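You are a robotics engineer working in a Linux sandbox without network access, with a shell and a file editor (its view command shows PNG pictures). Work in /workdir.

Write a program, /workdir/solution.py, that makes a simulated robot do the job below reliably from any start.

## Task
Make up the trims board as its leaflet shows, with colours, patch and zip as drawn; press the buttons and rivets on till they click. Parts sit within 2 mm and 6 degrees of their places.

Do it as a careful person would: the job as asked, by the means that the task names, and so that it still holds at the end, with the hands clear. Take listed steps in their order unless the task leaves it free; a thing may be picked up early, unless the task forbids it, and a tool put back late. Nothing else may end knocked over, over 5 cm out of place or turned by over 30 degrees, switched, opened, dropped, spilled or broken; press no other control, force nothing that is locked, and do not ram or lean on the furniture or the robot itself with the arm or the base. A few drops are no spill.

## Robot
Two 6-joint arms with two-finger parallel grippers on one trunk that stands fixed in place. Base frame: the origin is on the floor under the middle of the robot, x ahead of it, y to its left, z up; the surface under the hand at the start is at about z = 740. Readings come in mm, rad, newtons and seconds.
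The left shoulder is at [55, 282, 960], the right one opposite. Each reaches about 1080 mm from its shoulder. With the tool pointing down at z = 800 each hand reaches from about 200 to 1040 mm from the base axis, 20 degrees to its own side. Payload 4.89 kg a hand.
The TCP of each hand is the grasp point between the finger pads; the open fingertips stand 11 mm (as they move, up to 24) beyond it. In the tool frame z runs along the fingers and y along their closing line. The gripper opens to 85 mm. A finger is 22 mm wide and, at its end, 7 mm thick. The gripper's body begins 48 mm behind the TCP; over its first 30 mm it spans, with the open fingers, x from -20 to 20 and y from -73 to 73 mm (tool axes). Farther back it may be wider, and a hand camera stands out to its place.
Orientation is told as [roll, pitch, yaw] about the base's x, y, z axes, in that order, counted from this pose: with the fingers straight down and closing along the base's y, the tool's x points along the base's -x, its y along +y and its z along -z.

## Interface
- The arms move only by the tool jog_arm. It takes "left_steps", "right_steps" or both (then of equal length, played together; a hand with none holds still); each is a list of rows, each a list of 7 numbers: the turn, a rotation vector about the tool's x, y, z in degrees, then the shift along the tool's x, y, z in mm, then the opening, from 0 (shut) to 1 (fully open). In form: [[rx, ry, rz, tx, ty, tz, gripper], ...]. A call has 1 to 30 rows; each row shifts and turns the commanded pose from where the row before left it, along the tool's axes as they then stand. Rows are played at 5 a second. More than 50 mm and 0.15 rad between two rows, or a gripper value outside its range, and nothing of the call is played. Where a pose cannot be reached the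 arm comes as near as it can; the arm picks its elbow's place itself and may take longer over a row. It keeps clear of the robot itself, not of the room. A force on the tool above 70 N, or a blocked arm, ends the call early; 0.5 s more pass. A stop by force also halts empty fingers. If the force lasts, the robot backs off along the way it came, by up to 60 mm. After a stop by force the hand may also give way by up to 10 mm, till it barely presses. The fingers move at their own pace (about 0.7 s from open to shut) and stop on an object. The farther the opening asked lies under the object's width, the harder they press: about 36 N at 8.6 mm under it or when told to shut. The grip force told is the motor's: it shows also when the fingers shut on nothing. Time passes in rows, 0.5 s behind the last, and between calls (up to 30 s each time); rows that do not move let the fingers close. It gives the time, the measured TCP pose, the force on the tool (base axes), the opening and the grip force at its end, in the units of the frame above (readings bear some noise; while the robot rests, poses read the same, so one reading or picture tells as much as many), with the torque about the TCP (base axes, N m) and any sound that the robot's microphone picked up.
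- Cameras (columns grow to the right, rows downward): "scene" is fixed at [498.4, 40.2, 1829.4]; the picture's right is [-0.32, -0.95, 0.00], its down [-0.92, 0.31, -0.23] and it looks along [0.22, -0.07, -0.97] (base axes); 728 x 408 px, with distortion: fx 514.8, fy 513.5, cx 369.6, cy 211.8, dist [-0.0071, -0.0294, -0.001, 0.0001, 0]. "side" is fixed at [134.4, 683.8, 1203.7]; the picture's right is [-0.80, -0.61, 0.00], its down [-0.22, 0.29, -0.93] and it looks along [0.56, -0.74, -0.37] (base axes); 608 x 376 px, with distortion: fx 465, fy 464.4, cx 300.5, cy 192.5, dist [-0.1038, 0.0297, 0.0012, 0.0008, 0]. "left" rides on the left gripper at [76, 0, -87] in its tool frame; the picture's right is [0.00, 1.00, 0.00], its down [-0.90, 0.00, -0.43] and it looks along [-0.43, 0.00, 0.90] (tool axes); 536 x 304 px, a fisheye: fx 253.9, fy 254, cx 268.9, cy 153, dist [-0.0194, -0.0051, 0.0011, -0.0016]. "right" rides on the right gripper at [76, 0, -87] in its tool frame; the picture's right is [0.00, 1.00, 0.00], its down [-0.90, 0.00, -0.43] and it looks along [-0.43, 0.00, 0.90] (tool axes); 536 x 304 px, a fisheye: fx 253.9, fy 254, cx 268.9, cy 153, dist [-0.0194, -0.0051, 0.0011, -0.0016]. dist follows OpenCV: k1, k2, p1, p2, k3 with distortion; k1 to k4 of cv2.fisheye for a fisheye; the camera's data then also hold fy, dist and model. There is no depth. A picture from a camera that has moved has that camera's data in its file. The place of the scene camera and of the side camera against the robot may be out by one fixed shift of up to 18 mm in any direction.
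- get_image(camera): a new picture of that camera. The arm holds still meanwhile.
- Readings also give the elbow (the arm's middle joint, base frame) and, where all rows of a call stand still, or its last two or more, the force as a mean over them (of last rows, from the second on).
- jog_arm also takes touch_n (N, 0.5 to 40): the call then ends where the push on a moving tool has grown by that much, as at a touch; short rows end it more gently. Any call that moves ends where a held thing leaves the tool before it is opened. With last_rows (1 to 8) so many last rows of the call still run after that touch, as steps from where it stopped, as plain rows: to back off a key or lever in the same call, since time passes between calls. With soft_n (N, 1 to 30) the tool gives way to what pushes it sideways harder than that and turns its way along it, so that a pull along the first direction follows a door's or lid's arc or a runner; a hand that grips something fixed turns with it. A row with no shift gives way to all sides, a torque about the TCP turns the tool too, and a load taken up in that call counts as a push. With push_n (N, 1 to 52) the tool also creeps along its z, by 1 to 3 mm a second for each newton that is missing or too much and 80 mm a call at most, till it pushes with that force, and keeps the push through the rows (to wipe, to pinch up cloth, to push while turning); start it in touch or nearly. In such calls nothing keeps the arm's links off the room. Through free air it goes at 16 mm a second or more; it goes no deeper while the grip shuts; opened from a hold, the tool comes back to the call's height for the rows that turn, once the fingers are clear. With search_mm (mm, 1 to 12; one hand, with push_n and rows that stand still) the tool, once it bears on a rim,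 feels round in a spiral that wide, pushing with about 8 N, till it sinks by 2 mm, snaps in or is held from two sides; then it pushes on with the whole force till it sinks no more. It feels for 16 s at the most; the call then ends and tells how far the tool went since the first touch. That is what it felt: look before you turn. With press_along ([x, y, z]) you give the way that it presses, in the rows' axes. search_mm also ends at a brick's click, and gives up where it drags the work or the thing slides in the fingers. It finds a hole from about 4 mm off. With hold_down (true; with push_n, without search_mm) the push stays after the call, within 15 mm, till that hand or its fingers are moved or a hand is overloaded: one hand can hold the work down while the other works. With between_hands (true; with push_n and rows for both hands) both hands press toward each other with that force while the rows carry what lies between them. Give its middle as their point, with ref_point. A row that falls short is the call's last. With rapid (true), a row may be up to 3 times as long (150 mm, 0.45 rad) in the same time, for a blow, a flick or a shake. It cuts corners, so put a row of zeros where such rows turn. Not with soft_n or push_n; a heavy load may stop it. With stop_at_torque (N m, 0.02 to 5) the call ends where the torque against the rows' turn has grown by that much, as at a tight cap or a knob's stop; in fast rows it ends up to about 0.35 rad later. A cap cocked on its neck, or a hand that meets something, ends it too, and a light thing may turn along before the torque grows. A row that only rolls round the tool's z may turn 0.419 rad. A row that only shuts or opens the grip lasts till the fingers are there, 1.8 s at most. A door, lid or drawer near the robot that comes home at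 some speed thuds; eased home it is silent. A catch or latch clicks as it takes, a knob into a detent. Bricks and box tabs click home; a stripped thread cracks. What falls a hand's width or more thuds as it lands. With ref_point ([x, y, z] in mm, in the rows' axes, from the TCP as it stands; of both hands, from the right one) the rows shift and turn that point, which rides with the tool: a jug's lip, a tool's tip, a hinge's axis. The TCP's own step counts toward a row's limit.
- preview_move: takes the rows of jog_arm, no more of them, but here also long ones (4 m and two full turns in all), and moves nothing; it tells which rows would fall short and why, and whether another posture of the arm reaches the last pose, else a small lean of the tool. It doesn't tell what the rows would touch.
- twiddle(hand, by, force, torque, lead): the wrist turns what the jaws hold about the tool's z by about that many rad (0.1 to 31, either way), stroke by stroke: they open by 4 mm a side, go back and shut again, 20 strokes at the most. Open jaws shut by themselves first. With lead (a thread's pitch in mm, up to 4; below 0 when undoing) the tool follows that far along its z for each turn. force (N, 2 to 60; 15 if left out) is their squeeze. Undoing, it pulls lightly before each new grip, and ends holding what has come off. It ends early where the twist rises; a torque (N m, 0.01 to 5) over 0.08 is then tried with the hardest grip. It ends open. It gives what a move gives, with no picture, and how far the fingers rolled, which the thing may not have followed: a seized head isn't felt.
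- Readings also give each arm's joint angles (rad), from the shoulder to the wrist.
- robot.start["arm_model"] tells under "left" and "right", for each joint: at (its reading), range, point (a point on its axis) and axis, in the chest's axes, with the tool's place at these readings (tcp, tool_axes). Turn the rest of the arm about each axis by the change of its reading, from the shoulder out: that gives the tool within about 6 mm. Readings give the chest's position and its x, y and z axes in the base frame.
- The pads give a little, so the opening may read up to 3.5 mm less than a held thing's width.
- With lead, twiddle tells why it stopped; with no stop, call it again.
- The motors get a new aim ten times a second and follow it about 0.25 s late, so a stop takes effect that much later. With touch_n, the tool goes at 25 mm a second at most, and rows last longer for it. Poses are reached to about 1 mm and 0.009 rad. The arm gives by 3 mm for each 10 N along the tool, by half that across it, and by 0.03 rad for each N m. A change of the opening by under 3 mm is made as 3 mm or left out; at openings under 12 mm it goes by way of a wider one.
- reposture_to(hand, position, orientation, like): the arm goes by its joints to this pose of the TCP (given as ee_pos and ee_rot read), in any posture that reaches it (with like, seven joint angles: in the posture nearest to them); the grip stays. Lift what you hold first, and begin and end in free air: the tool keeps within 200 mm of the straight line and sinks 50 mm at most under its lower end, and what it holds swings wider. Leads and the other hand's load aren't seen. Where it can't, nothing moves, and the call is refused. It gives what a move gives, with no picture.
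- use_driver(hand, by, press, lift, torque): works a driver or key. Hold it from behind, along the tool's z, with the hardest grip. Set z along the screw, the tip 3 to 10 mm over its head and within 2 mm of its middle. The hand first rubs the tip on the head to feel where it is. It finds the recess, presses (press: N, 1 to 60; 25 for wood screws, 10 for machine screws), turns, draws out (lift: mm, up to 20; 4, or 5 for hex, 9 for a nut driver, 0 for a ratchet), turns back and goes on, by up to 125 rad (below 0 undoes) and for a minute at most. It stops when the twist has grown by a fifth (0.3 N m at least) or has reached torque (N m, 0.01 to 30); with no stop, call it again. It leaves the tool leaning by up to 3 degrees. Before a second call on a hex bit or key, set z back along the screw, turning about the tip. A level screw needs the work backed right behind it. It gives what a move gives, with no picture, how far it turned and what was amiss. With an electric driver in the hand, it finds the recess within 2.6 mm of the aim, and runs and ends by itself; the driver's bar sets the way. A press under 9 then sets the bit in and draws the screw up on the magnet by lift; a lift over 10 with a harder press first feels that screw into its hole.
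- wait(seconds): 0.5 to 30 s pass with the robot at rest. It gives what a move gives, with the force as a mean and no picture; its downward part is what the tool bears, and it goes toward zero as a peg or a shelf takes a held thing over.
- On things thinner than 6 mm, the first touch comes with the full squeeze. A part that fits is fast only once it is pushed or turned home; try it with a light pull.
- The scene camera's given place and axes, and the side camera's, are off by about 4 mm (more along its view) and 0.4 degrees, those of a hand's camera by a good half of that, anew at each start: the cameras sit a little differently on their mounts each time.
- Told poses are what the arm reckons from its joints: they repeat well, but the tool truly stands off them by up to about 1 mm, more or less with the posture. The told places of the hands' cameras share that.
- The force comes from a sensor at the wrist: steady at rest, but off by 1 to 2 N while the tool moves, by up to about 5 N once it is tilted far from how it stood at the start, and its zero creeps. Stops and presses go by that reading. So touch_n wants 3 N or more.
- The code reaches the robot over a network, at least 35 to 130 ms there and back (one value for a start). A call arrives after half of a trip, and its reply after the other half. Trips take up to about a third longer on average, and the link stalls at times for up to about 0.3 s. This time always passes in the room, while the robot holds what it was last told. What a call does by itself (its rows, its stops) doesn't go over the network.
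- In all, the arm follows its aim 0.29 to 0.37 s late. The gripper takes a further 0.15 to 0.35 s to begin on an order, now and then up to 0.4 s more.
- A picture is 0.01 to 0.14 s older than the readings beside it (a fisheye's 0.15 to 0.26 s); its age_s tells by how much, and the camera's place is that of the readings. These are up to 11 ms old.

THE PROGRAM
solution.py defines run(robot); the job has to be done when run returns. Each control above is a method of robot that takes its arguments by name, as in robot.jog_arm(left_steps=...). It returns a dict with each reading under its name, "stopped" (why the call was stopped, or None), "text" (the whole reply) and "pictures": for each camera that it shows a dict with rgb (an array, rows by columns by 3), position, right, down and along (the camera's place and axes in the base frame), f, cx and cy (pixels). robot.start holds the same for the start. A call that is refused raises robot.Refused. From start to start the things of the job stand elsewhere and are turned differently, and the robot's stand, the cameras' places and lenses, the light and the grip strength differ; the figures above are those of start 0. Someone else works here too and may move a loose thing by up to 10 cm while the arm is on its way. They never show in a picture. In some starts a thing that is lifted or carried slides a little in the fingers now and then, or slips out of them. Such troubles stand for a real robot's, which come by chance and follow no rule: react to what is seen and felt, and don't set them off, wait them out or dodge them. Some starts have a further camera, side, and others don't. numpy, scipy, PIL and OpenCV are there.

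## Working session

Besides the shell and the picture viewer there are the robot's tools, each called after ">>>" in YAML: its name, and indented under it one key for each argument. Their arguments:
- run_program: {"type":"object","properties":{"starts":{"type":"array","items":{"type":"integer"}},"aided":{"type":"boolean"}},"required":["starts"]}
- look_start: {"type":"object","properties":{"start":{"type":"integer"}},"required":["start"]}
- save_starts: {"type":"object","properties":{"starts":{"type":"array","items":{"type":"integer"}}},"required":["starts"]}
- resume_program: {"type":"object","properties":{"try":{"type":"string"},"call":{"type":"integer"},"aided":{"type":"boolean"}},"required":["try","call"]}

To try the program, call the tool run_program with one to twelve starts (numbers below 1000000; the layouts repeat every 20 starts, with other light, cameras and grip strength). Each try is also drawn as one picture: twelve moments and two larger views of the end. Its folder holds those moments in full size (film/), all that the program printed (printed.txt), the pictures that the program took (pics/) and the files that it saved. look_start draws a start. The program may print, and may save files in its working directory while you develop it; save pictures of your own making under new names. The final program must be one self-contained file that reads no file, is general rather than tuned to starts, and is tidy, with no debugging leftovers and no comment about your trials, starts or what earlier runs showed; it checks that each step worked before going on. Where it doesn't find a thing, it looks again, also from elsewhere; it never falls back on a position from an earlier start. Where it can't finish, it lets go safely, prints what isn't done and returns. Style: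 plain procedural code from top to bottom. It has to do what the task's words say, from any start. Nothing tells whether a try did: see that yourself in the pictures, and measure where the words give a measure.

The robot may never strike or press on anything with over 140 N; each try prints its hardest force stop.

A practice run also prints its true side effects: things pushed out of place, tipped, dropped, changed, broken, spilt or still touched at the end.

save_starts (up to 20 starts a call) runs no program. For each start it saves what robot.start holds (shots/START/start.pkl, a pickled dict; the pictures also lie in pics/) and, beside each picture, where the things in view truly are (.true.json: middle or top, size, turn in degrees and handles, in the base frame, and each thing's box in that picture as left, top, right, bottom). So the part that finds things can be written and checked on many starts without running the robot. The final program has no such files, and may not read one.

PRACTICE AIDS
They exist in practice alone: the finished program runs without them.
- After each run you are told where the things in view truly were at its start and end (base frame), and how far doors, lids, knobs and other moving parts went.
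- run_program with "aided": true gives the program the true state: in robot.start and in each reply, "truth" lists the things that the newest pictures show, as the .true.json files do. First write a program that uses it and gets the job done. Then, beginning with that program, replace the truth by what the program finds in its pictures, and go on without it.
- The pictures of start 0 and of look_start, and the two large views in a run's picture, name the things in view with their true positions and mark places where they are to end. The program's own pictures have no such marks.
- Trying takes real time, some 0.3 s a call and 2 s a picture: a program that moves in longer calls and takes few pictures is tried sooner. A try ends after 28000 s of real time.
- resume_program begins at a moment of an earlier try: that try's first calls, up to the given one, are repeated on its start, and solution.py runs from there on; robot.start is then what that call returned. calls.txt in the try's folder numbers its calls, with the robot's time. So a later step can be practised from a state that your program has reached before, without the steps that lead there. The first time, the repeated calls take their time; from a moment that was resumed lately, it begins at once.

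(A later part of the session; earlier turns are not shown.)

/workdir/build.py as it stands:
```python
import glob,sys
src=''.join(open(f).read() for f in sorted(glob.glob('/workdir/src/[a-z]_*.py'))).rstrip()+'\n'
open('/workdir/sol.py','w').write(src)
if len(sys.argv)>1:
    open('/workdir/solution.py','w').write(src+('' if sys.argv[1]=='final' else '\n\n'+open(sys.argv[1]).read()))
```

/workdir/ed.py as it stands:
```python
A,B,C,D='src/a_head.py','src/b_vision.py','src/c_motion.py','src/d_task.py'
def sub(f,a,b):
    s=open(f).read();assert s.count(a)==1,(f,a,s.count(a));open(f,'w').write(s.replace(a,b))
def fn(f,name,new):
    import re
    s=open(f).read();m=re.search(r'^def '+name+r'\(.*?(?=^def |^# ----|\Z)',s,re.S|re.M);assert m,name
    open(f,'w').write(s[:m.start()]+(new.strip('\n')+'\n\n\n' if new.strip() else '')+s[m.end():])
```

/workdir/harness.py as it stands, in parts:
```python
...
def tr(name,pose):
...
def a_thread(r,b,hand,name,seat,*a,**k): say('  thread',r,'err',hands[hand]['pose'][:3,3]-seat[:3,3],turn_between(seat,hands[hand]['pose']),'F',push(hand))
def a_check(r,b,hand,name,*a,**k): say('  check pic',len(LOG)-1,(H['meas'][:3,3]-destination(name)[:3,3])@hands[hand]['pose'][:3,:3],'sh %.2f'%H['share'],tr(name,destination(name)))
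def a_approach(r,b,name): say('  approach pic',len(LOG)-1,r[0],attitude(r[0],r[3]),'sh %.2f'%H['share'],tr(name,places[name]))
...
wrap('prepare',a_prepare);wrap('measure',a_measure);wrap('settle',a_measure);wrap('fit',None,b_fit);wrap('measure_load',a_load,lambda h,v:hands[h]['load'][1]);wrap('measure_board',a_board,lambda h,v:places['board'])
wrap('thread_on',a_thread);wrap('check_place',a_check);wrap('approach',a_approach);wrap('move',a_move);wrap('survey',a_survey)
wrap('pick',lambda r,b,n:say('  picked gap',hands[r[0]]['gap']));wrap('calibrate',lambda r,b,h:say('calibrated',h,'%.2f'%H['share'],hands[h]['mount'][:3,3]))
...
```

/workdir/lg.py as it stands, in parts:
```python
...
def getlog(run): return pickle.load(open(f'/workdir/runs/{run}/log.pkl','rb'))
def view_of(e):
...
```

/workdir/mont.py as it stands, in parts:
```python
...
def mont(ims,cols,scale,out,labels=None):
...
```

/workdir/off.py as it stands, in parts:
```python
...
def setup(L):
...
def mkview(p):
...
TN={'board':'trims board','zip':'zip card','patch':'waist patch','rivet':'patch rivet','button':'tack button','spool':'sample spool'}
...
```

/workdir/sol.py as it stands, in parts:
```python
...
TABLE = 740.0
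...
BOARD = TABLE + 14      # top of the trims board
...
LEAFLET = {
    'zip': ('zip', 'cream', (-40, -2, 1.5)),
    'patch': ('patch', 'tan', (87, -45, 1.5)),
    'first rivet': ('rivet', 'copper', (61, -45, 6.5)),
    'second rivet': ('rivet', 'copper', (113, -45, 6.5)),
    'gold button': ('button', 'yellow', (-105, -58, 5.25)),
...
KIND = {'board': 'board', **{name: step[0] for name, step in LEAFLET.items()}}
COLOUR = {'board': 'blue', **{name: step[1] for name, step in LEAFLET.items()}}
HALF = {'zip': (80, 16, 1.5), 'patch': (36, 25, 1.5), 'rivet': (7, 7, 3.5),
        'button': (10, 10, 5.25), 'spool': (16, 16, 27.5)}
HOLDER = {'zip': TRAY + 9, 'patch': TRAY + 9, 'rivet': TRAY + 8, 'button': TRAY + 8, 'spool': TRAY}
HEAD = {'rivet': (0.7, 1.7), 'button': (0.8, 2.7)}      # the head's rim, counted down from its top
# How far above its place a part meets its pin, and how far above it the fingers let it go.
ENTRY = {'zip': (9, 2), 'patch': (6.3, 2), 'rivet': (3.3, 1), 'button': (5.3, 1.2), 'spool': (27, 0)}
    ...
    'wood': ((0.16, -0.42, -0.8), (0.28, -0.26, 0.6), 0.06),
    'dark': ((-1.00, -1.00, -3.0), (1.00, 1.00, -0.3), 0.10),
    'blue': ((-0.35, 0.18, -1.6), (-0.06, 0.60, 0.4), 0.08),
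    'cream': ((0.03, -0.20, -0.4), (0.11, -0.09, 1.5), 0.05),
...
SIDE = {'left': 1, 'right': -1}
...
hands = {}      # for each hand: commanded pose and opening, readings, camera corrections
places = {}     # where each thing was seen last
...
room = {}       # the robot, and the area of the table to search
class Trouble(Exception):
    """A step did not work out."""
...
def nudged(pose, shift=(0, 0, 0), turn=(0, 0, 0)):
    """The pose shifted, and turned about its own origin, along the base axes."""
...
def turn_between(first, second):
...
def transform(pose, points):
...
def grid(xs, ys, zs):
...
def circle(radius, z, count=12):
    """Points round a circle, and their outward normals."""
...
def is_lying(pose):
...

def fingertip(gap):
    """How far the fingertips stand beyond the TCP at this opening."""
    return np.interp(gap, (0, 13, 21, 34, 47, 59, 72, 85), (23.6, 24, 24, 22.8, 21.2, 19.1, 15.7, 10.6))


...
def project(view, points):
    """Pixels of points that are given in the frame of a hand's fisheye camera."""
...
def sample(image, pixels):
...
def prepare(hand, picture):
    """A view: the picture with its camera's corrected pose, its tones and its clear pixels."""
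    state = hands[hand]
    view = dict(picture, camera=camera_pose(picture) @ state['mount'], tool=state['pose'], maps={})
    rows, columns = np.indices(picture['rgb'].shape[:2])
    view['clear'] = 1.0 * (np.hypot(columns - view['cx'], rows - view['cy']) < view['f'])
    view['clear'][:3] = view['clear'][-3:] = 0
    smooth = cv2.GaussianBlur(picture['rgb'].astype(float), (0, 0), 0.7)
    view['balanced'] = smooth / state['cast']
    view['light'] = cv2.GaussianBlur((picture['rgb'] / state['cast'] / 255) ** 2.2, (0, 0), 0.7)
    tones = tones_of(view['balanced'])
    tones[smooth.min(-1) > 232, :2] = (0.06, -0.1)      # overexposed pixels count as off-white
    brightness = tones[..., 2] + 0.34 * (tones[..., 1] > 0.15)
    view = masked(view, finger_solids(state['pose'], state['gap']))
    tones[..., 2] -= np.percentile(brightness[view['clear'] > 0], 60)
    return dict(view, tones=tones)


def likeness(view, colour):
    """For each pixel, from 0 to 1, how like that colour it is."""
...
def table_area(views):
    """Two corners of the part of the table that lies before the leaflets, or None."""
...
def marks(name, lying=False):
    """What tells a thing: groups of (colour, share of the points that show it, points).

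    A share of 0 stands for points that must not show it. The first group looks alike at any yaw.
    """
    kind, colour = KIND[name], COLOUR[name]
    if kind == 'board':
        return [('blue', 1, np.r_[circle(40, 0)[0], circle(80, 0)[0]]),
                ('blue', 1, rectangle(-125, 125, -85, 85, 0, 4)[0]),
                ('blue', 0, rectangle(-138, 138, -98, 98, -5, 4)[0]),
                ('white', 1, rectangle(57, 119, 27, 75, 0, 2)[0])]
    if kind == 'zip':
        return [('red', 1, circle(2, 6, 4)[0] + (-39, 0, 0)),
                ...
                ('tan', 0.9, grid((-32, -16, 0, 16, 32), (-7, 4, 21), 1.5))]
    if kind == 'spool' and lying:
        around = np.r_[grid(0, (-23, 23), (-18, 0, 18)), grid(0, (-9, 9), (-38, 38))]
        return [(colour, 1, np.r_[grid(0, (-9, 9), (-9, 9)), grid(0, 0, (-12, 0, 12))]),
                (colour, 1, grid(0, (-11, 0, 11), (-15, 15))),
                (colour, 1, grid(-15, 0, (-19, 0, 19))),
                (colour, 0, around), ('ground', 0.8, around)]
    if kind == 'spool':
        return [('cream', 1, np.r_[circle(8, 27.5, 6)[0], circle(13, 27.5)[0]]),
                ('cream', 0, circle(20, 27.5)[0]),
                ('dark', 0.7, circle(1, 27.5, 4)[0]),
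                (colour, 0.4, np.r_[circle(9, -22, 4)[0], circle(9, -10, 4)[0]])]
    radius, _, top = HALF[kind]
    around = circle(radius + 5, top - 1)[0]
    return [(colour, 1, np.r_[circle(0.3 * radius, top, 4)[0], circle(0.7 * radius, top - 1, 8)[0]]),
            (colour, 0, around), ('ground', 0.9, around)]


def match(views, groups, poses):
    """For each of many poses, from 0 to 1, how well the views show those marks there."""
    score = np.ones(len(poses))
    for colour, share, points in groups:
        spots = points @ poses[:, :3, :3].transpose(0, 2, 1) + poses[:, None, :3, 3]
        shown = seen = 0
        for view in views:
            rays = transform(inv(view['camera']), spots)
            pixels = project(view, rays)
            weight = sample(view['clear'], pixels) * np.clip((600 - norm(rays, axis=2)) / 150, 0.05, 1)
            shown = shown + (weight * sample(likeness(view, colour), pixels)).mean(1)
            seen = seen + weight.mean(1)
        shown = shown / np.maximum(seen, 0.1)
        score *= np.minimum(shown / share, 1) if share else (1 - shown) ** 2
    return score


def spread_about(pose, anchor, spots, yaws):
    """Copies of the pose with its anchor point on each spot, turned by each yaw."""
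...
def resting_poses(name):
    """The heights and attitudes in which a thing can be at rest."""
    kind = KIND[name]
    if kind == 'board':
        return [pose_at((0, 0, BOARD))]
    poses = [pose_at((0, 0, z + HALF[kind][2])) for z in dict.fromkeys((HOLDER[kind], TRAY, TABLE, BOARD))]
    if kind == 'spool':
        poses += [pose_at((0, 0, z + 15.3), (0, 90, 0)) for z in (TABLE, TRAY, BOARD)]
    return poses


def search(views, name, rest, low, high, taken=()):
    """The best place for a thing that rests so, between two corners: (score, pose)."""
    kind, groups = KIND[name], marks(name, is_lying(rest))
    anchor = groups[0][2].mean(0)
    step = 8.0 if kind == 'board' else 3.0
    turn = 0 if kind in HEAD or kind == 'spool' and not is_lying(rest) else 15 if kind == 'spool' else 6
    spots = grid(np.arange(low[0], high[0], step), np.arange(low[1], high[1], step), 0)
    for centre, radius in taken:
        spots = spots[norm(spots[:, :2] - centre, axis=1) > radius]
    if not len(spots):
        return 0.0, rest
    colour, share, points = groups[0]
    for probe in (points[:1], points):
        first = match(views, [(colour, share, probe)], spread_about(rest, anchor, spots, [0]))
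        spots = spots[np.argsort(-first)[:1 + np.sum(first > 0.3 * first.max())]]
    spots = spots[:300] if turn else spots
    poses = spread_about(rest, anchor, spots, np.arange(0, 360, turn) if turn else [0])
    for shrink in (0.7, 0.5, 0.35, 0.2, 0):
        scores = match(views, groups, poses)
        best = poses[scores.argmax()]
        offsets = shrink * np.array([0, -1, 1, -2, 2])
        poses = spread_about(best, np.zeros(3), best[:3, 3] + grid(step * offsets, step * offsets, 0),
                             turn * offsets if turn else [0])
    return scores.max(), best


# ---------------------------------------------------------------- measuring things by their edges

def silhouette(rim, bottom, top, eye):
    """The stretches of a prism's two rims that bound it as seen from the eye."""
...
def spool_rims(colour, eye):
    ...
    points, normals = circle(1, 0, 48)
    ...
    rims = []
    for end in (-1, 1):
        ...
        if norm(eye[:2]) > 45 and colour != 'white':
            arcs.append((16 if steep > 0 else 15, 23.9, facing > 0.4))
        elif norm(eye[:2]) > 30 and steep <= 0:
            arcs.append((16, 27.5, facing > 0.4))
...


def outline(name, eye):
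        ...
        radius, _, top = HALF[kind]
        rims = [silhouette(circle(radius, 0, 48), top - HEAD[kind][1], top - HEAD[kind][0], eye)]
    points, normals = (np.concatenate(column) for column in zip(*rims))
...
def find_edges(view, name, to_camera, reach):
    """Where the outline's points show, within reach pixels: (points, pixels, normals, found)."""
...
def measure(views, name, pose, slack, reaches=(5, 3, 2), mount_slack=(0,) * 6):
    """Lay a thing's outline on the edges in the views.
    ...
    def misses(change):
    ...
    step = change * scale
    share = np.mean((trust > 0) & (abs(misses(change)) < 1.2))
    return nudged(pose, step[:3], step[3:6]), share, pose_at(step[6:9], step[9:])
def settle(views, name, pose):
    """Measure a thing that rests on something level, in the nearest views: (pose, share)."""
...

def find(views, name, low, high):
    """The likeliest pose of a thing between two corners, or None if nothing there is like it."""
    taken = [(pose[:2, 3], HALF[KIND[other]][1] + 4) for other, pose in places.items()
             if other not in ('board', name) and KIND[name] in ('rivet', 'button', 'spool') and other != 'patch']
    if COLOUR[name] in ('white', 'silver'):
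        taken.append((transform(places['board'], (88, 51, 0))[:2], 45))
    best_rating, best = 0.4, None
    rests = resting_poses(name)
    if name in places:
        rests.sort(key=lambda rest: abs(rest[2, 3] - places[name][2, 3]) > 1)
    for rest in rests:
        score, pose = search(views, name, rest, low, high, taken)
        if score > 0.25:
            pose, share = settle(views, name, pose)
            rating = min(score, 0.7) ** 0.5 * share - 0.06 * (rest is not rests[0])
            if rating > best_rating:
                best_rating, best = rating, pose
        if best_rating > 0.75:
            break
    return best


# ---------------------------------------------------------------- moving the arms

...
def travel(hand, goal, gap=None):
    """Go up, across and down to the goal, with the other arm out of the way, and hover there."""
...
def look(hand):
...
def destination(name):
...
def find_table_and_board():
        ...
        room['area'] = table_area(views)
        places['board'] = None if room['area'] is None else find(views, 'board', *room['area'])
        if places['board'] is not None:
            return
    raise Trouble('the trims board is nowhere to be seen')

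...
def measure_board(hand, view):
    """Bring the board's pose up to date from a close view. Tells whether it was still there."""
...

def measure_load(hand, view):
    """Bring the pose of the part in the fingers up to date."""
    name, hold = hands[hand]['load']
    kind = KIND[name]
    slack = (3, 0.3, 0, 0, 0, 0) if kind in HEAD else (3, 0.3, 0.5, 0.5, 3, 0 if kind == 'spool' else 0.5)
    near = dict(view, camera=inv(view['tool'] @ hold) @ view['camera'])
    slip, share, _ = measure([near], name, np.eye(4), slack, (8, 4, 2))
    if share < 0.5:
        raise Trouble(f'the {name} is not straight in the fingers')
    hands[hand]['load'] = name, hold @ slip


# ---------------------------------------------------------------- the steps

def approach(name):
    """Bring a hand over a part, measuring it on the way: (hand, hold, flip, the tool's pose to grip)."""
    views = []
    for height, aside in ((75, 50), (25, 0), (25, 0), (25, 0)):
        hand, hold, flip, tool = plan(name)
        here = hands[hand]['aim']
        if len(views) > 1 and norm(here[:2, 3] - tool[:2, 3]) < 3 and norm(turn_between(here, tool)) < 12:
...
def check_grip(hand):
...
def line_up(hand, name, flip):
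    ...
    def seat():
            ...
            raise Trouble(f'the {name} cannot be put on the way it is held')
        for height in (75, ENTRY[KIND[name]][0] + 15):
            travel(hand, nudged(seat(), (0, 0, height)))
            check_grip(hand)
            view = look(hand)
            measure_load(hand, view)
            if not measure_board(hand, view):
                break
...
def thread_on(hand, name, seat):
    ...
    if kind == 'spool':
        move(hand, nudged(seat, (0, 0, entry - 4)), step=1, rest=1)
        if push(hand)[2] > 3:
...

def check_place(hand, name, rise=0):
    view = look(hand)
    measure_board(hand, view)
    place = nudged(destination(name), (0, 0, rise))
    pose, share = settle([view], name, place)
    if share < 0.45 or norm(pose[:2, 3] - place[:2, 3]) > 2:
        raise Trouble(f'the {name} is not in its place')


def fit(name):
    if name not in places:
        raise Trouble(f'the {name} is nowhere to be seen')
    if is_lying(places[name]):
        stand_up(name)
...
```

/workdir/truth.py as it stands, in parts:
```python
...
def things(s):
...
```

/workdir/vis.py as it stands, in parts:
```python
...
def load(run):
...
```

View /workdir/v/a.png

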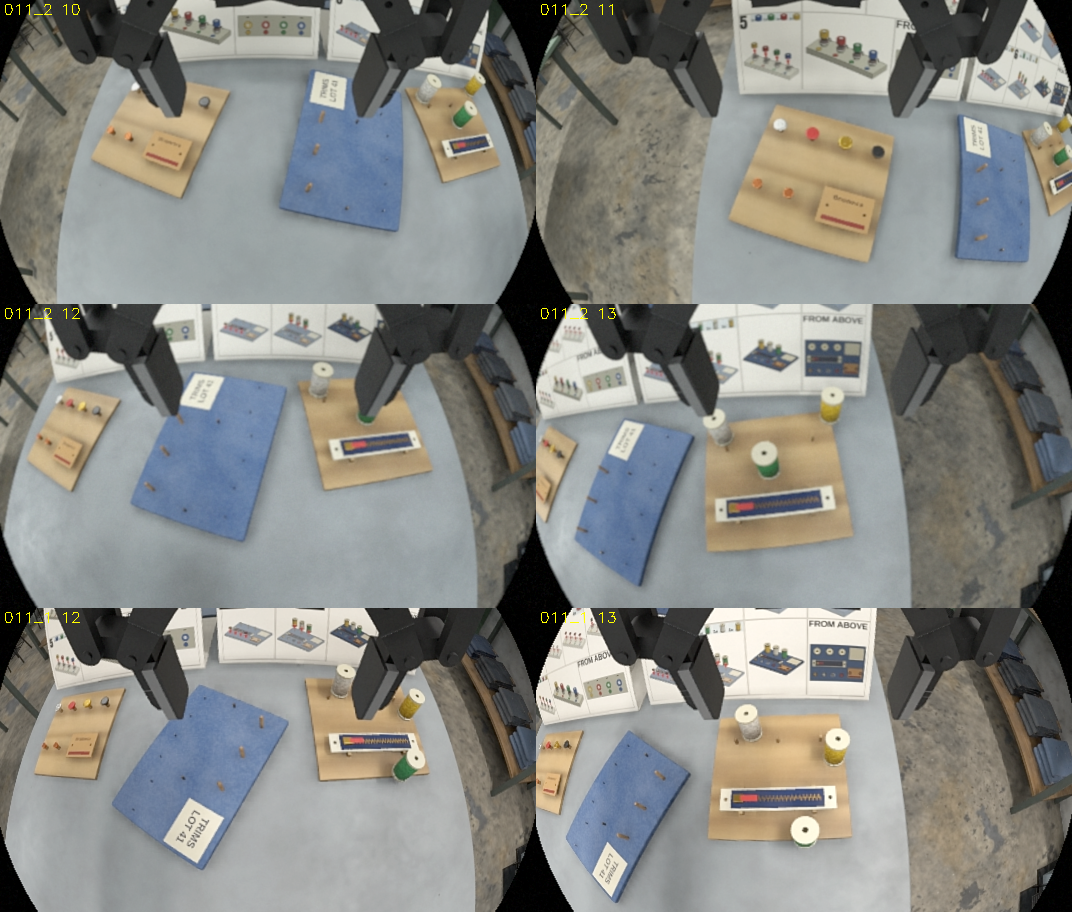

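```bash
cd /workdir && python3 - <<'EOF'
from ed import *
sub(A,"    'dark': ((-1.00, -1.00, -3.0), (1.00, 1.00, -0.3), 0.10),\n","")
sub(B,"""    tones[..., 2] -= np.percentile(brightness[view['clear'] > 0], 60)
""","""    tones[..., 2] -= np.percentile(brightness[view['clear'] > 0], 60)
    view['maps']['hole'] = np.minimum(cv2.morphologyEx(tones[..., 2], cv2.MORPH_BLACKHAT, np.ones((17, 17))) / 0.6, 1)
""")
sub(B,"""        return [('cream', 1, np.r_[circle(8, 27.5, 6)[0], circle(13, 27.5)[0]]),
                ('cream', 0, circle(20, 27.5)[0]),
                ('dark', 0.7, circle(1, 27.5, 4)[0]),
                (colour, 0.4, np.r_[circle(9, -22, 4)[0], circle(9, -10, 4)[0]])]
""","""        end = np.r_[circle(8, 27.5, 6)[0], circle(12.5, 27.5)[0]]
        return [('cream', 1, end), ('hole', 0, end), ('hole', 0.8, circle(1, 27.5, 4)[0]),
                (colour, 0.8, *circle(12, 5)), (colour, 0.8, *circle(12, -15))]
""")
sub(B,"""    A share of 0 stands for points that must not show it. The first group looks alike at any yaw.
""","""    A share of 0 stands for points that must not show it. Points with normals count only where
    they face the camera. The first group looks alike at any yaw.
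""")
fn(B,'match','''
def match(views, groups, poses):
    """For each of many poses, from 0 to 1, how well the views show those marks there."""
    score, turns = np.ones(len(poses)), poses[:, :3, :3].transpose(0, 2, 1)
    for colour, share, points, *normals in groups:
        shown = seen = 0
        for view in views:
            rays = points @ turns + poses[:, None, :3, 3] - view['camera'][:3, 3]
            pixels, distance = project(view, rays @ view['camera'][:3, :3]), norm(rays, axis=2)
            weight = sample(view['clear'], pixels) * np.minimum(350 / distance, 1) ** 5
            if normals:
                weight *= 3 * ((normals[0] @ turns * rays).sum(2) < -0.15 * distance)
            shown = shown + (weight * sample(likeness(view, colour), pixels)).mean(1)
            seen = seen + weight.mean(1)
        shown = shown / np.maximum(seen, 0.08)
        score *= np.minimum(shown / share, 1) if share else (1 - shown) ** 2
    return score
''')
fn(B,'search','''
def search(views, name, rest, low, high, taken=()):
    """The few best places for a thing that rests so, between two corners, each as (score, pose)."""
    kind, groups = KIND[name], marks(name, is_lying(rest))
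    anchor = groups[0][2].mean(0)
    step = 8.0 if kind == 'board' else 3.0
    turn = 0 if kind in HEAD or kind == 'spool' and not is_lying(rest) else 15 if kind == 'spool' else 6
    spots = grid(np.arange(low[0], high[0], step), np.arange(low[1], high[1], step), 0)
    for centre, radius in taken:
        spots = spots[norm(spots[:, :2] - centre[:2], axis=1) > radius]
    colour, share, points = groups[0]
    for probe in (points[:1], points):
        first = match(views, [(colour, share, probe)], spread_about(rest, anchor, spots, [0]))
        spots = spots[np.argsort(-first)[:1 + np.sum(first > 0.3 * first.max())]]
    poses = spread_about(rest, anchor, spots[:600] if turn else spots, np.arange(0, 360, turn or 360))
    scores, found = match(views, groups, poses), []
    while len(found) < 3 and scores.max() > 0.12:
        best = poses[scores.argmax()]
        scores[norm(poses[:, :2, 3] - best[:2, 3], axis=1) < 8 * step] = 0
        for shrink in (0.7, 0.5, 0.35, 0.2):
            offsets = shrink * np.array([0, -1, 1, -2, 2])
            nearby = spread_about(best, np.zeros(3), best[:3, 3] + grid(step * offsets, step * offsets, 0),
                                  turn * offsets if turn else [0])
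            finer = match(views, groups, nearby)
            best = nearby[finer.argmax()]
        found.append((finer.max(), best))
    return found
''')
fn(B,'find','''
def find(views, name, low, high):
    """The likeliest pose of a thing between two corners, or None if nothing there is like it."""
    taken = []
    for other, pose in places.items():
        if KIND[name] in ('rivet', 'button', 'spool') and other not in ('board', 'patch', name):
            x, y, _ = HALF[KIND[other]]
            taken += [(centre, y + 4) for centre in transform(pose, grid(np.linspace(y - x, x - y, int(x / y)), 0, 0))]
    if COLOUR[name] in ('white', 'silver'):
        taken.append((transform(places['board'], (88, 51, 0)), 45))
    usual = (places[name][2, 3],) if name in places else (resting_poses(name)[0][2, 3], TABLE + SPOOL_FLAT)
    rests = [(0.08 * (min(abs(rest[2, 3] - z) for z in usual) > 1), rest) for rest in resting_poses(name)]
    best_rating, best = 0.4, None
    for doubt, rest in sorted(rests, key=lambda option: option[0]):
        if best_rating < 0.75:
            for score, pose in search(views, name, rest, low, high, taken):
                if score > 0.25:
                    pose, share = settle(views, name, pose)
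                    rating = min(score, 0.8) ** 0.5 * share - doubt
                    if rating > best_rating:
                        best_rating, best = rating, pose
    return best
''')
sub(B,"z + 15.3)","z + SPOOL_FLAT)")
sub(A,"HEAD = {","SPOOL_FLAT = 15.3       # the height of a lying spool's axis\nHEAD = {")
sub(D,"""        places['board'] = None if room['area'] is None else find(views, 'board', *room['area'])
        if places['board'] is not None:
            return
""","""        board = None if room['area'] is None else find(views, 'board', *room['area'])
        if board is not None:
            places['board'] = board
            return
""")
EOF
cat > dbg.py <<'EOF'
import sol
DBG=[];_s,_t=sol.search,sol.settle
def s(*a,**k):
    for r in _s(*a,**k): DBG.append([*r[1][:3,3],r[0],0]);yield r
def t(*a,**k):
    r=_t(*a,**k)
    if DBG: DBG[-1][4]=r[1]
    return r
sol.search,sol.settle=s,t
def rate(d): return min(d[3],.8)**.5*d[4]
def top(n=3): return ' '.join('%d,%d,%d:%.2f/%.2f'%tuple(d) for d in sorted(DBG,key=lambda d:-rate(d)-.01*d[3])[:n])
EOF
cat > t7.py <<'EOF'
from lg import *
from truth import things
from dbg import DBG,top,rate
import off
def test(r,V):
    n=int(r.split('start')[1])%20;T=things(n);t0=time.time()
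    for name in sorted(LEAFLET,key=lambda n:COLOUR[n] in('white','silver')):
        del DBG[:];P=find(V,name,*room['area'])
        if P is None: print(r,name,'NONE',top());continue
        places[name]=P
        q=min([t for t in T if t['name']==TN[KIND[name]]],key=lambda t:norm(t['centre'][:2]-P[:2,3]));e=norm(q['centre']-P[:3,3])
        if e>4.5 or max(map(rate,DBG))<.55: print(r,name,'%.0f'%e,q['centre'],top(),'%.0fs'%(time.time()-t0),flush=True)
CAL=pickle.load(open('cal.pkl','rb'))
for r in sorted(sum([glob.glob('runs/'+a) for a in sys.argv[2:]],[]))[int(sys.argv[1])::2]:
    r=r[5:]
    if r<'010':
        if 'start21' in r: continue
        L=off.load(r);off.setup(L)
        for h in SIDE: hands[h]['mount']=CAL[r,h]
        V=[off.mkview(p) for p in L if p['tag'] in('survey','mid')];room['area']=table_area(V);places.clear();places['board']=CAL[r,'left','B']
    else:
        L=getlog(r);V=[view_of(e) for e in [e for e in L if 'survey' in e['stack']][:4]]
    test(r,V)
EOF
cat > par.sh <<'EOF'
s=$1;shift;python3 build.py
OMP_NUM_THREADS=1 python3 $s 0 "$@" > o0.txt 2>&1 & sleep 2; OMP_NUM_THREADS=1 python3 $s 1 "$@" > o1.txt 2>&1; wait; cat o0.txt o1.txt
EOF
bash par.sh t7.py '00[89]*' '01*'
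```

```text
008_start28 white spool 16 [918.0, -287.0, 767.0] 913,-285,781:0.95/0.91 919,-286,767:0.99/0.85 915,-285,775:0.96/0.78 9s
009_start32 yellow spool NONE 922,-437,763:0.71/0.45 927,-440,755:0.75/0.34 917,-431,769:0.72/0.33
009_start41 white spool NONE 952,-360,781:0.52/0.46 1010,89,775:0.63/0.39 1002,92,781:0.59/0.38
010_start5 gold button 1 [913.0, 212.0, 761.0] 911,209,759:0.69/0.66 913,210,753:0.70/0.57 910,210,761:0.66/0.59 2s
011_start1 white spool NONE 961,-363,755:0.42/0.55 1006,-92,755:0.37/0.55 1006,70,781:0.50/0.39
009_start31 patch 3 [646.0, 287.0, 758.0] 646,283,755:0.29/0.99 645,284,758:0.29/0.98 646,286,749:0.24/0.00 2s
009_start37 white spool 1 [949.0, -112.0, 755.0] 952,-117,755:0.61/0.68 1010,359,775:0.47/0.53 941,-114,763:0.54/0.49 18s
```

```bash
cd /workdir && cat > t.py <<'EOF'
from lg import *
n='yellow spool'
for run,ii in (('011_start0',(60,61,62)),('011_start1',(72,73,74))):
    L=getlog(run)
    for i in ii:
        e=L[i];v=view_of(e)
        est=places[n] if n in places else v['tool']@e['state']['load'][1]
        est0=est;est=measure([v],n,est,(1,1,0,0,0,0),(3,2))[0]
        tc=inv(v['camera'])@est;p,px,nn,f=find_edges(v,n,tc,3)
        rad=p*(1,1,0)/norm(p[:,:2],axis=1)[:,None]
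        g=((project(v,transform(tc,p+rad*.1))-project(v,transform(tc,p)))*nn).sum(1)/.1
        d=((px-project(v,transform(tc,p)))*nn).sum(1)/g;r=norm(p[:,:2],axis=1).round(1);z=np.where(abs(p[:,2])<20,np.sign(p[:,2]-.1),p[:,2])
        print(run,i,(est[:3,3]-est0[:3,3])@v['tool'][:3,:3],['r%.1f z%.0f: %.2f'%(a,b,np.median(d[(r==a)&(z==b)])) for a,b in sorted(set(zip(r,z)))])
EOF
python3 t.py; grep "load pic 46\|TROUBLE" runs/011_start3/dev.txt; python3 -c "
from lg import *
L=getlog('011_start3');print([t for t in L[46]['truth'] if t['centre'][2]>800 and 'button' in t['name']])"
```

```text
011_start0 60 [-0.7   2.62 -0.  ] ['r3.5 z28: -0.05', 'r15.0 z-24: -0.80', 'r15.4 z-1: -0.18', 'r15.4 z1: -0.71', 'r16.0 z24: -0.87', 'r16.0 z28: -0.24']
011_start0 61 [ 0.1  -0.49  0.  ] ['r3.5 z28: -0.05', 'r15.0 z-24: -0.23', 'r15.4 z-1: -0.14', 'r15.4 z1: -0.02', 'r16.0 z24: -0.21', 'r16.0 z28: -0.34']
011_start0 62 [ 0.11  0.08 -0.  ] ['r3.5 z28: 0.01', 'r15.0 z-24: 0.05', 'r15.4 z-1: 0.03', 'r16.0 z24: 0.05', 'r16.0 z28: 0.03']
011_start1 72 [0.25 0.34 0.  ] ['r3.5 z28: -0.04', 'r15.0 z-24: -0.15', 'r15.4 z-1: 0.27', 'r15.4 z1: -0.04', 'r16.0 z24: -0.45', 'r16.0 z28: -0.63']
011_start1 73 [0.13 0.73 0.  ] ['r3.5 z28: 0.04', 'r15.0 z-24: -0.29', 'r15.4 z-1: 0.04', 'r15.4 z1: 0.10', 'r16.0 z24: -0.43', 'r16.0 z28: -0.30']
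011_start1 74 [ 0.19 -0.07  0.  ] ['r3.5 z28: 0.07', 'r15.0 z-24: 1.39', 'r15.4 z-1: 0.03', 'r16.0 z24: 0.02', 'r16.0 z28: 0.09']
 323.7 TROUBLE measure_load the silver button is not straight in the fingers pic 46
[{'name': 'tack button', 'centre': [632.0, -153.0, 835.0], 'size': [20.0, 20.0, 10.0], 'yaw': 154.0, 'tilt': 0, 'foot_top_z': [829.0, 840.0]}]
```

```bash
cd /workdir && cat > t.py <<'EOF'
from lg import *
for r in ('011_start0','011_start1','011_start2','011_start3','011_start4','011_start5'):
    L=getlog(r);V=[view_of(e) for e in [e for e in L if 'survey' in e['stack']][:4]];n='white spool'
    P=L[-1]['places'][n];G=marks(n,is_lying(P))
    print(r,P[:3,3],room['area'].ravel(),[round(match(V,[g],P[None])[0],2) for g in G],'%.2f'%settle(V,n,P)[1])
    v=min(V,key=lambda v:norm(v['camera'][:3,3]-P[:3,3]))
    for z in (27.5,5,-15):
        e=(v['camera'][:3,3]-P[:3,3])*(1,1,0);uv=project(v,transform(inv(v['camera']),P[:3,3]+(0,0,z)+12*e/norm(e))[None])
        print('   ',z,np.array([sample(v['tones'][...,c],uv)[0] for c in range(3)]),v['rgb'][int(uv[0,1]),int(uv[0,0])],end='')
    print()
EOF
python3 t.py
```

```text
011_start0 [ 670.97 -209.05  775.5 ] [ 430. -500.  910.  440.] [np.float64(1.0), np.float64(0.99), np.float64(1.0), np.float64(1.0), np.float64(1.0)] 0.87
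    27.5 [ 0.07 -0.14  0.35] [208 199 174]    5 [ 0.05 -0.06  0.11] [153 150 142]    -15 [ 0.04 -0.06 -0.18] [111 111 105]
011_start1 [ 940.98 -367.38  775.5 ] [ 532. -600. 1012.  340.] [np.float64(1.0), np.float64(0.98), np.float64(1.0), np.float64(1.0), np.float64(0.38)] 0.97
    27.5 [ 0.07 -0.15  0.38] [251 240 204]    5 [ 0.08 -0.09  0.06] [178 168 153]    -15 [ 0.12 -0.14 -0.39] [111  99  84]
011_start2 [ 772.2  -124.73  775.5 ] [ 376. -400.  856.  540.] [np.float64(1.0), np.float64(0.97), np.float64(0.9), np.float64(1.0), np.float64(1.0)] 0.93
    27.5 [ 0.07 -0.15  0.38] [211 209 181]    5 [ 0.08 -0.1   0.  ] [135 132 120]    -15 [ 0.1  -0.12 -0.43] [86 81 72]
011_start3 [ 864.45 -376.52  775.5 ] [ 482. -590.  962.  340.] [np.float64(1.0), np.float64(0.98), np.float64(1.0), np.float64(1.0), np.float64(0.65)] 0.97
    27.5 [ 0.07 -0.16  0.37] [220 208 174]    5 [ 0.07 -0.1   0.04] [152 143 124]    -15 [ 0.13 -0.16 -0.48] [85 75 60]
011_start4 [ 780.21 -309.08  775.5 ] [ 478. -450.  958.  490.] [np.float64(1.0), np.float64(0.99), np.float64(1.0), np.float64(1.0), np.float64(0.83)] 0.93
    27.5 [ 0.07 -0.14  0.5 ] [189 189 172]    5 [ 0.07 -0.12 -0.06] [101 100  93]    -15 [ 0.08 -0.11 -0.35] [73 72 66]
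011_start5 [ 912.65 -243.42  775.5 ] [ 526. -490. 1006.  440.] [np.float64(1.0), np.float64(0.99), np.float64(1.0), np.float64(1.0), np.float64(0.94)] 0.98
    27.5 [ 0.07 -0.14  0.36] [208 200 179]    5 [ 0.07 -0.11 -0.1 ] [123 116 107]    -15 [ 0.11 -0.14 -0.55] [75 69 60]
```

```bash
cd /workdir && python3 - <<'EOF'
from ed import *
sub(B,"(colour, 0.8, *circle(12, 5)), (colour, 0.8, *circle(12, -15))]","(colour, 0.8, *circle(13, 10)), (colour, 0.7, *circle(12, -3))]")
sub(B,"""                if score > 0.25:
                    pose, share = settle""","""                if score > 0.25 and (name == 'board' or over_board(pose) == (foot_of(name, pose) == BOARD)):
                    pose, share = settle""")
sub(A,"def fingertip(gap):",'''def over_board(pose):
    return bool((abs(transform(inv(places['board']), pose[:3, 3])[:2]) < (130, 90)).all())


def foot_of(name, pose):
    return round(pose[2, 3] - (SPOOL_FLAT if is_lying(pose) else HALF[KIND[name]][2]))


def fingertip(gap):''')
fn(D,'measure_load','''
def measure_load(hand, view):
    """Bring the pose of the part in the fingers up to date; it may have slid between the pads."""
    name, hold = hands[hand]['load']
    kind, views = KIND[name], [dict(view, camera=inv(view['tool']) @ view['camera'])]
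    if kind in HEAD:
        tight, loose, slips = (0.1, 0, 0, 0, 0, 0), (1, 0, 0, 0, 0, 0), grid(range(-8, 9, 2), 0, 0)
    else:
        tight, loose = (0.5, 0.2, 0.1, 0.1, 0.1 if kind == 'spool' else 0.5, 0.3), (2, 0.2, 1, 0.1, 2, 0.3)
        slips = grid(range(-9, 10, 3), (0, 4, 8), range(-12, 13, 6))
    hold, share, _ = measure(views, name, hold, tight, (2.5, 1.5))
    if share < 0.8:
        starts = [nudged(hold, (x, 0, z), (0, pitch, 0)) for x, z, pitch in slips]
        slid, better, _ = max((measure(views, name, start, loose, (4, 2)) for start in starts), key=lambda fit: fit[1])
        if better > max(share + 0.2, 0.75):
            hold, share = slid, better
    if share < 0.25:
        raise Trouble(f'the {name} is not straight in the fingers')
    hands[hand]['load'] = name, hold
''')
sub(D,"""        for height in (75, ENTRY[KIND[name]][0] + 15):
            travel(hand, nudged(seat(), (0, 0, height)))
            check_grip(hand)
            view = look(hand)
            measure_load(hand, view)
""","""        for height in (75, ENTRY[KIND[name]][0] + 12):
            travel(hand, nudged(seat(), (0, 0, height)))
            check_grip(hand)
            view = look(hand)
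            if height < 75 or KIND[name] not in HEAD:
                measure_load(hand, view)
""")
sub(D,"(0, 0, entry - 4)), step=1, rest=1)","(0, 0, entry - 2.5)), step=1, rest=1)")
fn(D,'check_place','''
def check_place(hand, name, rise=0):
    view = look(hand)
    measure_board(hand, view)
    place = nudged(destination(name), (0, 0, rise))
    if KIND[name] in ('zip', 'patch'):
        pose, share, _ = measure([view], name, place, (2, 2, 0.5, 0.3, 3, 3))
    else:
        pose, share = settle([view], name, place)
    good = share > 0.6 and norm(pose[:3, 3] - place[:3, 3]) < 2 and norm(turn_between(pose, place)) < 2
    if not good and not (KIND[name] in HEAD and match([view], marks(name), place[None])[0] > 0.6):
        raise Trouble(f'the {name} is not in its place')
''')
s=open('harness.py').read()
s=s.replace("'sh %.2f'%H['share'],tr(name,destination(name)))","turn_between(destination(name),H['meas']),'sh %.2f'%H['share'],tr(name,destination(name)))")
open('harness.py','w').write(s)
EOF
cat > t.py <<'EOF'
from lg import *
_m=sol.measure;M=[]
def m(*a,**k):
    r=_m(*a,**k);M.append(r);return r
sol.measure=m
for r in sorted(glob.glob('runs/01*')):
    r=r[5:];L=getlog(r);o=[];first={};c=[]
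    for i,e in enumerate(L):
        n=e['name']
        if e['state']['load']:
            h=first.setdefault(n,e['state']['load'][1])
            if e['state']['pose'][2,3]>830 and KIND[n] in HEAD: continue
            if r<'011' and KIND[n]=='spool': continue
            v=view_of(e);hands[e['hand']]['load']=n,h;del M[:]
            try: measure_load(e['hand'],v)
            except Trouble: o.append('TROUBLE')
            g=hands[e['hand']]['load'][1];o.append('%s %.2f/%.2f %.1f'%(n[:3],M[0][1],max(x[1] for x in M),(g-h)[0,3])+(' p%.1f'%turn_between(h,g)[1] if KIND[n]=='spool' else ''))
        if 'check_place' in e['stack']:
            v=view_of(e);sol.look=lambda h:v
            try: check_place(e['hand'],n,1.2*(KIND[n] in HEAD and 'check_place' not in L[i-1]['stack']))
            except Trouble: c.append('TROUBLE')
            c.append('%s %.2f/%.2f'%(n[:3],M[-1][1],match([v],marks(n),destination(n)[None])[0]))
    print(r,' | '.join(o));print('     ',' '.join(c))
EOF
python3 t.py; bash par.sh t7.py '01*'
```

```text
010_start0 zip 0.85/0.85 0.2 | zip 0.93/0.93 -0.1 | pat 1.00/1.00 0.1 | pat 0.87/0.87 -0.5 | fir 0.62/0.62 -0.0 | sec 0.90/0.90 0.0 | gol 0.54/0.96 -1.0 | sil 0.62/0.62 0.0 | bla 1.00/1.00 -0.0 | red 0.75/0.75 -0.0
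      zip 1.00/1.00 pat 0.97/0.96 fir 1.00/0.64 fir 1.00/0.63 sec 0.98/0.73 sec 0.92/0.78 gol 0.73/1.00 gol 0.73/1.00 sil 0.75/1.00 sil 0.69/1.00 bla 0.92/0.99 bla 1.00/0.99 red 0.79/1.00 red 0.96/1.00
010_start5 zip 0.93/0.93 0.0 | zip 0.90/0.90 0.2 | pat 1.00/1.00 0.3 | pat 0.90/0.90 0.2 | fir 0.67/0.67 0.0 | sec 0.76/0.76 -0.0 | gol 0.85/0.85 0.0 | sil 0.50/0.58 0.0 | bla 1.00/1.00 0.0 | red 0.52/0.77 0.9
      zip 1.00/1.00 pat 1.00/0.95 fir 0.48/0.68 fir 0.60/0.74 sec 0.69/0.75 sec 0.58/0.79 gol 1.00/1.00 gol 1.00/1.00 sil 1.00/1.00 sil 0.96/1.00 bla 1.00/1.00 bla 1.00/1.00 red 0.73/1.00 red 0.73/1.00
011_start0 zip 0.92/0.92 -0.1 | zip 0.90/0.90 -0.2 | pat 0.86/0.86 0.0 | pat 0.90/0.90 -0.1 | fir 0.70/0.90 -0.1 | sec 0.70/0.75 -0.0 | gol 0.88/0.88 0.0 | sil 0.38/0.52 0.0 | bla 1.00/1.00 0.0 | red 0.52/1.00 -0.8 | yel 0.92/0.92 0.1 p-0.0 | yel 0.90/0.90 0.4 p-0.0 | yel 0.82/0.82 0.5 p-0.0 | yel 0.80/0.80 0.5 p-0.0 | yel 0.77/1.00 1.4 p-0.4 | yel 0.85/0.85 0.6 p-0.0
      zip 1.00/1.00 pat 0.93/0.96 fir 1.00/0.70 fir 0.88/0.73 sec 0.98/0.66 sec 0.98/0.66 gol 0.77/1.00 gol 0.67/1.00 sil 0.71/1.00 sil 0.73/1.00 bla 1.00/1.00 bla 1.00/1.00 red 0.88/1.00 red 0.85/1.00
011_start1 zip 0.91/0.91 0.0 | zip 0.91/0.91 -0.3 | pat 0.60/0.60 -0.0 | pat 0.62/0.63 -0.3 | fir 0.80/0.80 0.0 | sec 0.70/0.85 0.0 | gol 1.00/1.00 0.0 | sil 1.00/1.00 -0.0 | bla 0.88/0.88 -0.0 | red 0.96/0.96 -0.0 | yel 0.80/0.80 0.2 p-0.0 | yel 0.82/0.82 0.2 p-0.0 | yel 0.87/0.87 -0.0 p0.0 | yel 0.80/0.80 -0.2 p0.0 | yel 0.56/0.98 2.8 p5.5 | yel 0.48/0.98 2.8 p5.5
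      zip 1.00/1.00 pat 0.95/0.95 fir 1.00/0.81 fir 1.00/0.81 sec 0.85/0.65 sec 0.90/0.66 gol 1.00/1.00 gol 1.00/0.99 sil 1.00/1.00 sil 1.00/1.00 bla 1.00/1.00 bla 0.96/1.00 red 0.98/1.00 red 1.00/1.00
011_start2 zip 1.00/1.00 0.0 | zip 1.00/1.00 0.1 | pat 0.95/0.95 0.4 | pat 0.79/0.92 0.2 | fir 0.60/0.80 0.0 | sec 0.60/0.75 0.0 | gol 0.21/1.00 -0.5 | sil 0.35/0.52 0.0 | bla 1.00/1.00 0.0 | red 0.46/0.88 0.7
      zip 1.00/1.00 pat 0.93/0.95 fir 0.98/0.81 fir 0.94/0.80 sec 0.92/0.71 sec 0.92/0.74 gol 0.48/1.00 gol 0.48/1.00 sil 0.52/1.00 sil 0.50/1.00 bla 0.83/0.98 bla 0.83/0.99 red 1.00/1.00 red 1.00/1.00
011_start3 zip 1.00/1.00 -0.7 | zip 0.99/0.99 -0.7 | pat 1.00/1.00 0.1 | pat 0.89/0.89 -0.1 | fir 0.65/0.95 0.7 | sec 0.58/0.84 -0.6 | gol 0.56/1.00 0.6 | sil 0.35/0.80 0.9
      zip 1.00/1.00 pat 1.00/0.96 fir 0.96/0.78 fir 0.98/0.76 sec 0.90/0.86 sec 0.98/0.89 gol 0.35/1.00 gol 0.40/1.00
011_start4 zip 0.98/0.98 0.3 | zip 0.98/0.98 0.3
      zip 1.00/1.00
011_start5 zip 0.89/0.89 0.1 | zip 0.92/0.92 -0.1 | pat 1.00/1.00 0.4 | pat 0.90/0.90 0.0 | fir 0.75/0.75 -0.0 | sec 0.60/0.70 0.0
      zip 1.00/1.00 pat 0.93/0.95 fir 0.81/0.76 fir 0.81/0.74 sec 0.69/0.74
010_start5 gold button 1 [913.0, 212.0, 761.0] 913,210,753:0.70/0.57 910,210,761:0.66/0.59 920,209,745:0.66/0.53 2s
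```

```bash
cd /workdir && rm -f v/a.png && cat > t8.py <<'EOF'
from lg import *
n='yellow spool';ims=[]
for run,i in (('011_start0',62),('011_start0',63),('011_start1',74),('011_start1',75)):
    L=getlog(run);e=L[i];v=view_of(e);h=[x for x in L if x['name']==n and x['state']['load']][0]['state']['load'][1]
    tc=inv(v['camera'])@v['tool']@h;eye=inv(tc)[:3,3];d=eye*(1,1,0)/norm(eye[:2])
    uv=project(v,transform(tc,(15*d+(0,0,-23.9))[None]))[0];u2=project(v,transform(tc,(16*d+(0,0,-27.5))[None]))[0]
    print(uv,u2);r=int(round(uv[1]));print(v['rgb'][r-7:r+5,int(uv[0])-2:int(uv[0])+3].mean(1).T.round(),r-7)
    ims.append(cv2.resize(v['rgb'][r-15:r+25,int(uv[0])-30:int(uv[0])+30][::-1,::-1],None,fx=5,fy=5,interpolation=cv2.INTER_NEAREST))
mont(ims,4,1,'v/a.png')
EOF
python3 t8.py
```

```text
[268.26 142.99] [268.26 139.07]
[[115. 116. 119. 132. 141. 147. 157. 159. 147. 125. 115. 120.]
 [ 94.  98. 104. 121. 134. 140. 148. 148. 133. 106.  94.  97.]
 [ 75.  81.  88. 104. 115. 119. 124. 120.  97.  59.  38.  33.]] 136
[268.17 143.52] [268.18 139.59]
[[ 87.  91. 106. 120. 129. 144. 147. 134. 109. 101. 104. 111.]
 [ 71.  77.  96. 112. 123. 136. 137. 122.  95.  84.  86.  92.]
 [ 51.  57.  77.  95. 104. 115. 112.  90.  54.  35.  30.  30.]] 137
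[266.32 144.52] [266.39 140.67]
[[ 94.  93. 106. 125. 127. 122. 120. 121. 101.  98. 104. 112.]
 [106. 107. 114. 126. 123. 117. 113. 111.  87.  81.  84.  91.]
 [132. 130. 125. 119. 107.  97.  91.  83.  48.  32.  28.  29.]] 138
[265.92 144.62] [266.   140.77]
[[ 83.  83.  96. 121. 123. 125. 125. 125. 105. 103. 108. 114.]
 [ 70.  72.  88. 116. 119. 120. 119. 115.  92.  87.  89.  95.]
 [ 55.  57.  73. 100. 103. 102.  98.  87.  52.  36.  32.  32.]] 138
```

View /workdir/v/a.png

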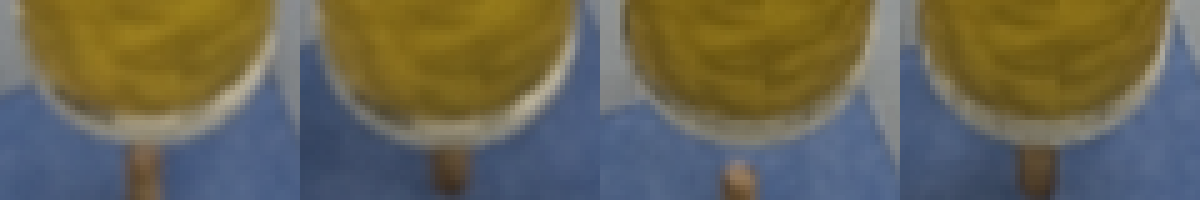

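```bash
cd /workdir && python3 - <<'EOF'
from ed import *
sub(B,"""            arcs.append((16 if steep > 0 else 15, 23.9, facing > 0.4))
        elif norm(eye[:2]) > 30 and steep <= 0:""","""            arcs.append((16 if steep > 0 else 14.4, 23.9, facing > 0.4))
        if norm(eye[:2]) > 30 and steep <= 0 and (colour == 'white' or norm(eye) < 155):""")
sub(B,"rims = [silhouette(circle(radius, 0, 48),","rims = [silhouette(circle(radius - 0.2, 0, 48),")
sub(B,"(abs(misses(change)) < 1.2))","(abs(misses(change)) < 0.6 * reaches[-1]))")
sub(D,"tight, (2.5, 1.5))","tight, (2.5, 2.5))")
sub(D,"loose, (4, 2)) for","loose, (4, 2.5)) for")
sub(D,"if better > max(share + 0.2, 0.75):\n            hold, share = slid, better\n    if share < 0.25:","if better > max(share + 0.2, 0.75) and (kind not in HEAD or norm(slid - hold) > 1):\n            hold = slid\n        share = max(share, better)\n    if share < 0.4:")
EOF
python3 t.py; bash par.sh t7.py '01*';python3 build.py harness.py
```

```text
010_start0 zip 0.85/0.85 0.2 | zip 0.93/0.93 -0.1 | pat 0.98/0.98 0.1 | pat 0.90/0.90 -0.5 | fir 0.67/0.76 -0.0 | sec 0.86/0.86 0.0 | gol 0.67/0.92 -0.0 | sil 0.73/0.81 -0.0 | bla 0.96/0.96 -0.0 | red 0.92/0.92 -0.0
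      zip 1.00/1.00 pat 0.97/0.96 fir 0.96/0.64 fir 0.96/0.63 sec 0.98/0.73 sec 0.85/0.78 gol 0.83/1.00 gol 0.88/1.00 sil 0.85/1.00 sil 0.83/1.00 bla 0.92/0.99 bla 0.98/0.99 red 0.81/1.00 red 0.96/1.00
010_start5 zip 0.93/0.93 0.1 | zip 0.93/0.93 0.3 | pat 1.00/1.00 0.3 | pat 0.90/0.90 0.3 | fir 0.67/0.82 0.0 | sec 0.77/0.77 -0.0 | gol 1.00/1.00 -0.0 | sil 0.96/0.96 -0.0 | bla 1.00/1.00 0.0 | red 0.86/0.86 0.0
      zip 1.00/1.00 pat 1.00/0.95 fir 0.58/0.68 fir 0.69/0.74 sec 0.71/0.75 sec 0.58/0.79 gol 1.00/1.00 gol 1.00/1.00 sil 1.00/1.00 sil 1.00/1.00 bla 1.00/1.00 bla 1.00/1.00 red 0.94/1.00 red 0.85/1.00
011_start0 zip 0.93/0.93 -0.1 | zip 0.93/0.93 -0.2 | pat 0.87/0.87 0.1 | pat 0.90/0.90 -0.1 | fir 1.00/1.00 -0.0 | sec 0.75/0.86 -0.0 | gol 0.96/0.96 -0.0 | sil 0.68/0.72 0.0 | bla 1.00/1.00 0.0 | red 0.84/0.84 -0.0 | yel 0.91/0.91 0.1 p-0.0 | yel 0.90/0.90 0.4 p-0.0 | yel 0.65/0.83 0.3 p-0.0 | yel 0.69/0.94 -0.4 p-2.0 | yel 0.63/0.82 0.3 p-0.0 | yel 0.62/0.94 -0.4 p-2.2
      zip 1.00/1.00 pat 0.93/0.96 fir 1.00/0.70 fir 0.94/0.73 sec 0.96/0.66 sec 0.94/0.66 gol 0.88/1.00 gol 0.85/1.00 sil 0.81/1.00 sil 0.83/1.00 bla 1.00/1.00 bla 1.00/1.00 red 0.90/1.00 red 0.90/1.00
011_start1 zip 0.91/0.91 -0.0 | zip 0.93/0.93 -0.3 | pat 0.65/0.65 -0.0 | pat 0.63/0.67 -0.3 | fir 0.65/0.80 0.0 | sec 0.71/1.00 -0.0 | gol 1.00/1.00 0.0 | sil 1.00/1.00 0.0 | bla 0.88/0.88 -0.0 | red 1.00/1.00 0.0 | yel 0.84/0.84 0.2 p0.0 | yel 0.87/0.87 0.3 p-0.0 | yel 0.78/0.91 0.1 p0.0 | yel 0.73/0.86 -0.1 p0.0 | yel 0.59/0.91 0.6 p2.7 | yel 0.52/0.90 -0.4 p3.5
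      zip 1.00/1.00 pat 0.95/0.95 fir 1.00/0.81 fir 1.00/0.81 sec 0.90/0.65 sec 0.81/0.66 gol 1.00/1.00 gol 1.00/0.99 sil 1.00/1.00 sil 1.00/1.00 bla 0.98/1.00 bla 0.94/1.00 red 0.98/1.00 red 1.00/1.00
011_start2 zip 1.00/1.00 0.0 | zip 1.00/1.00 0.1 | pat 1.00/1.00 0.5 | pat 1.00/1.00 0.2 | fir 0.60/0.90 0.0 | sec 0.57/0.85 -0.0 | gol 0.48/0.92 -0.0 | sil 0.67/0.67 0.0 | bla 1.00/1.00 -0.0 | red 0.48/0.88 0.0
      zip 1.00/1.00 pat 0.93/0.95 fir 0.98/0.81 fir 0.98/0.80 sec 0.92/0.71 sec 0.88/0.74 gol 0.75/1.00 gol 0.73/1.00 sil 0.65/1.00 sil 0.83/1.00 bla 0.85/0.98 bla 0.96/0.99 red 1.00/1.00 red 1.00/1.00
011_start3 zip 1.00/1.00 -0.7 | zip 1.00/1.00 -0.8 | pat 1.00/1.00 0.1 | pat 0.90/0.90 -0.1 | fir 0.70/0.83 -0.0 | sec 0.58/0.95 -0.0 | gol 0.56/1.00 0.0 | sil 0.54/0.80 1.0
      zip 1.00/1.00 pat 1.00/0.96 fir 1.00/0.78 fir 0.96/0.76 sec 0.92/0.86 sec 0.98/0.89 gol 0.65/1.00 gol 0.60/1.00
011_start4 zip 0.98/0.98 0.4 | zip 0.98/0.98 0.3
      zip 1.00/1.00
011_start5 zip 0.93/0.93 0.1 | zip 0.93/0.93 -0.1 | pat 1.00/1.00 0.5 | pat 0.92/0.92 0.1 | fir 0.76/0.76 -0.0 | sec 0.71/0.71 0.0
      zip 1.00/1.00 pat 0.93/0.95 fir 0.92/0.76 fir 0.98/0.74 sec 0.73/0.74
010_start5 gold button 1 [913.0, 212.0, 761.0] 910,210,761:0.66/0.61 913,210,753:0.70/0.55 920,209,745:0.66/0.51 3s
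```

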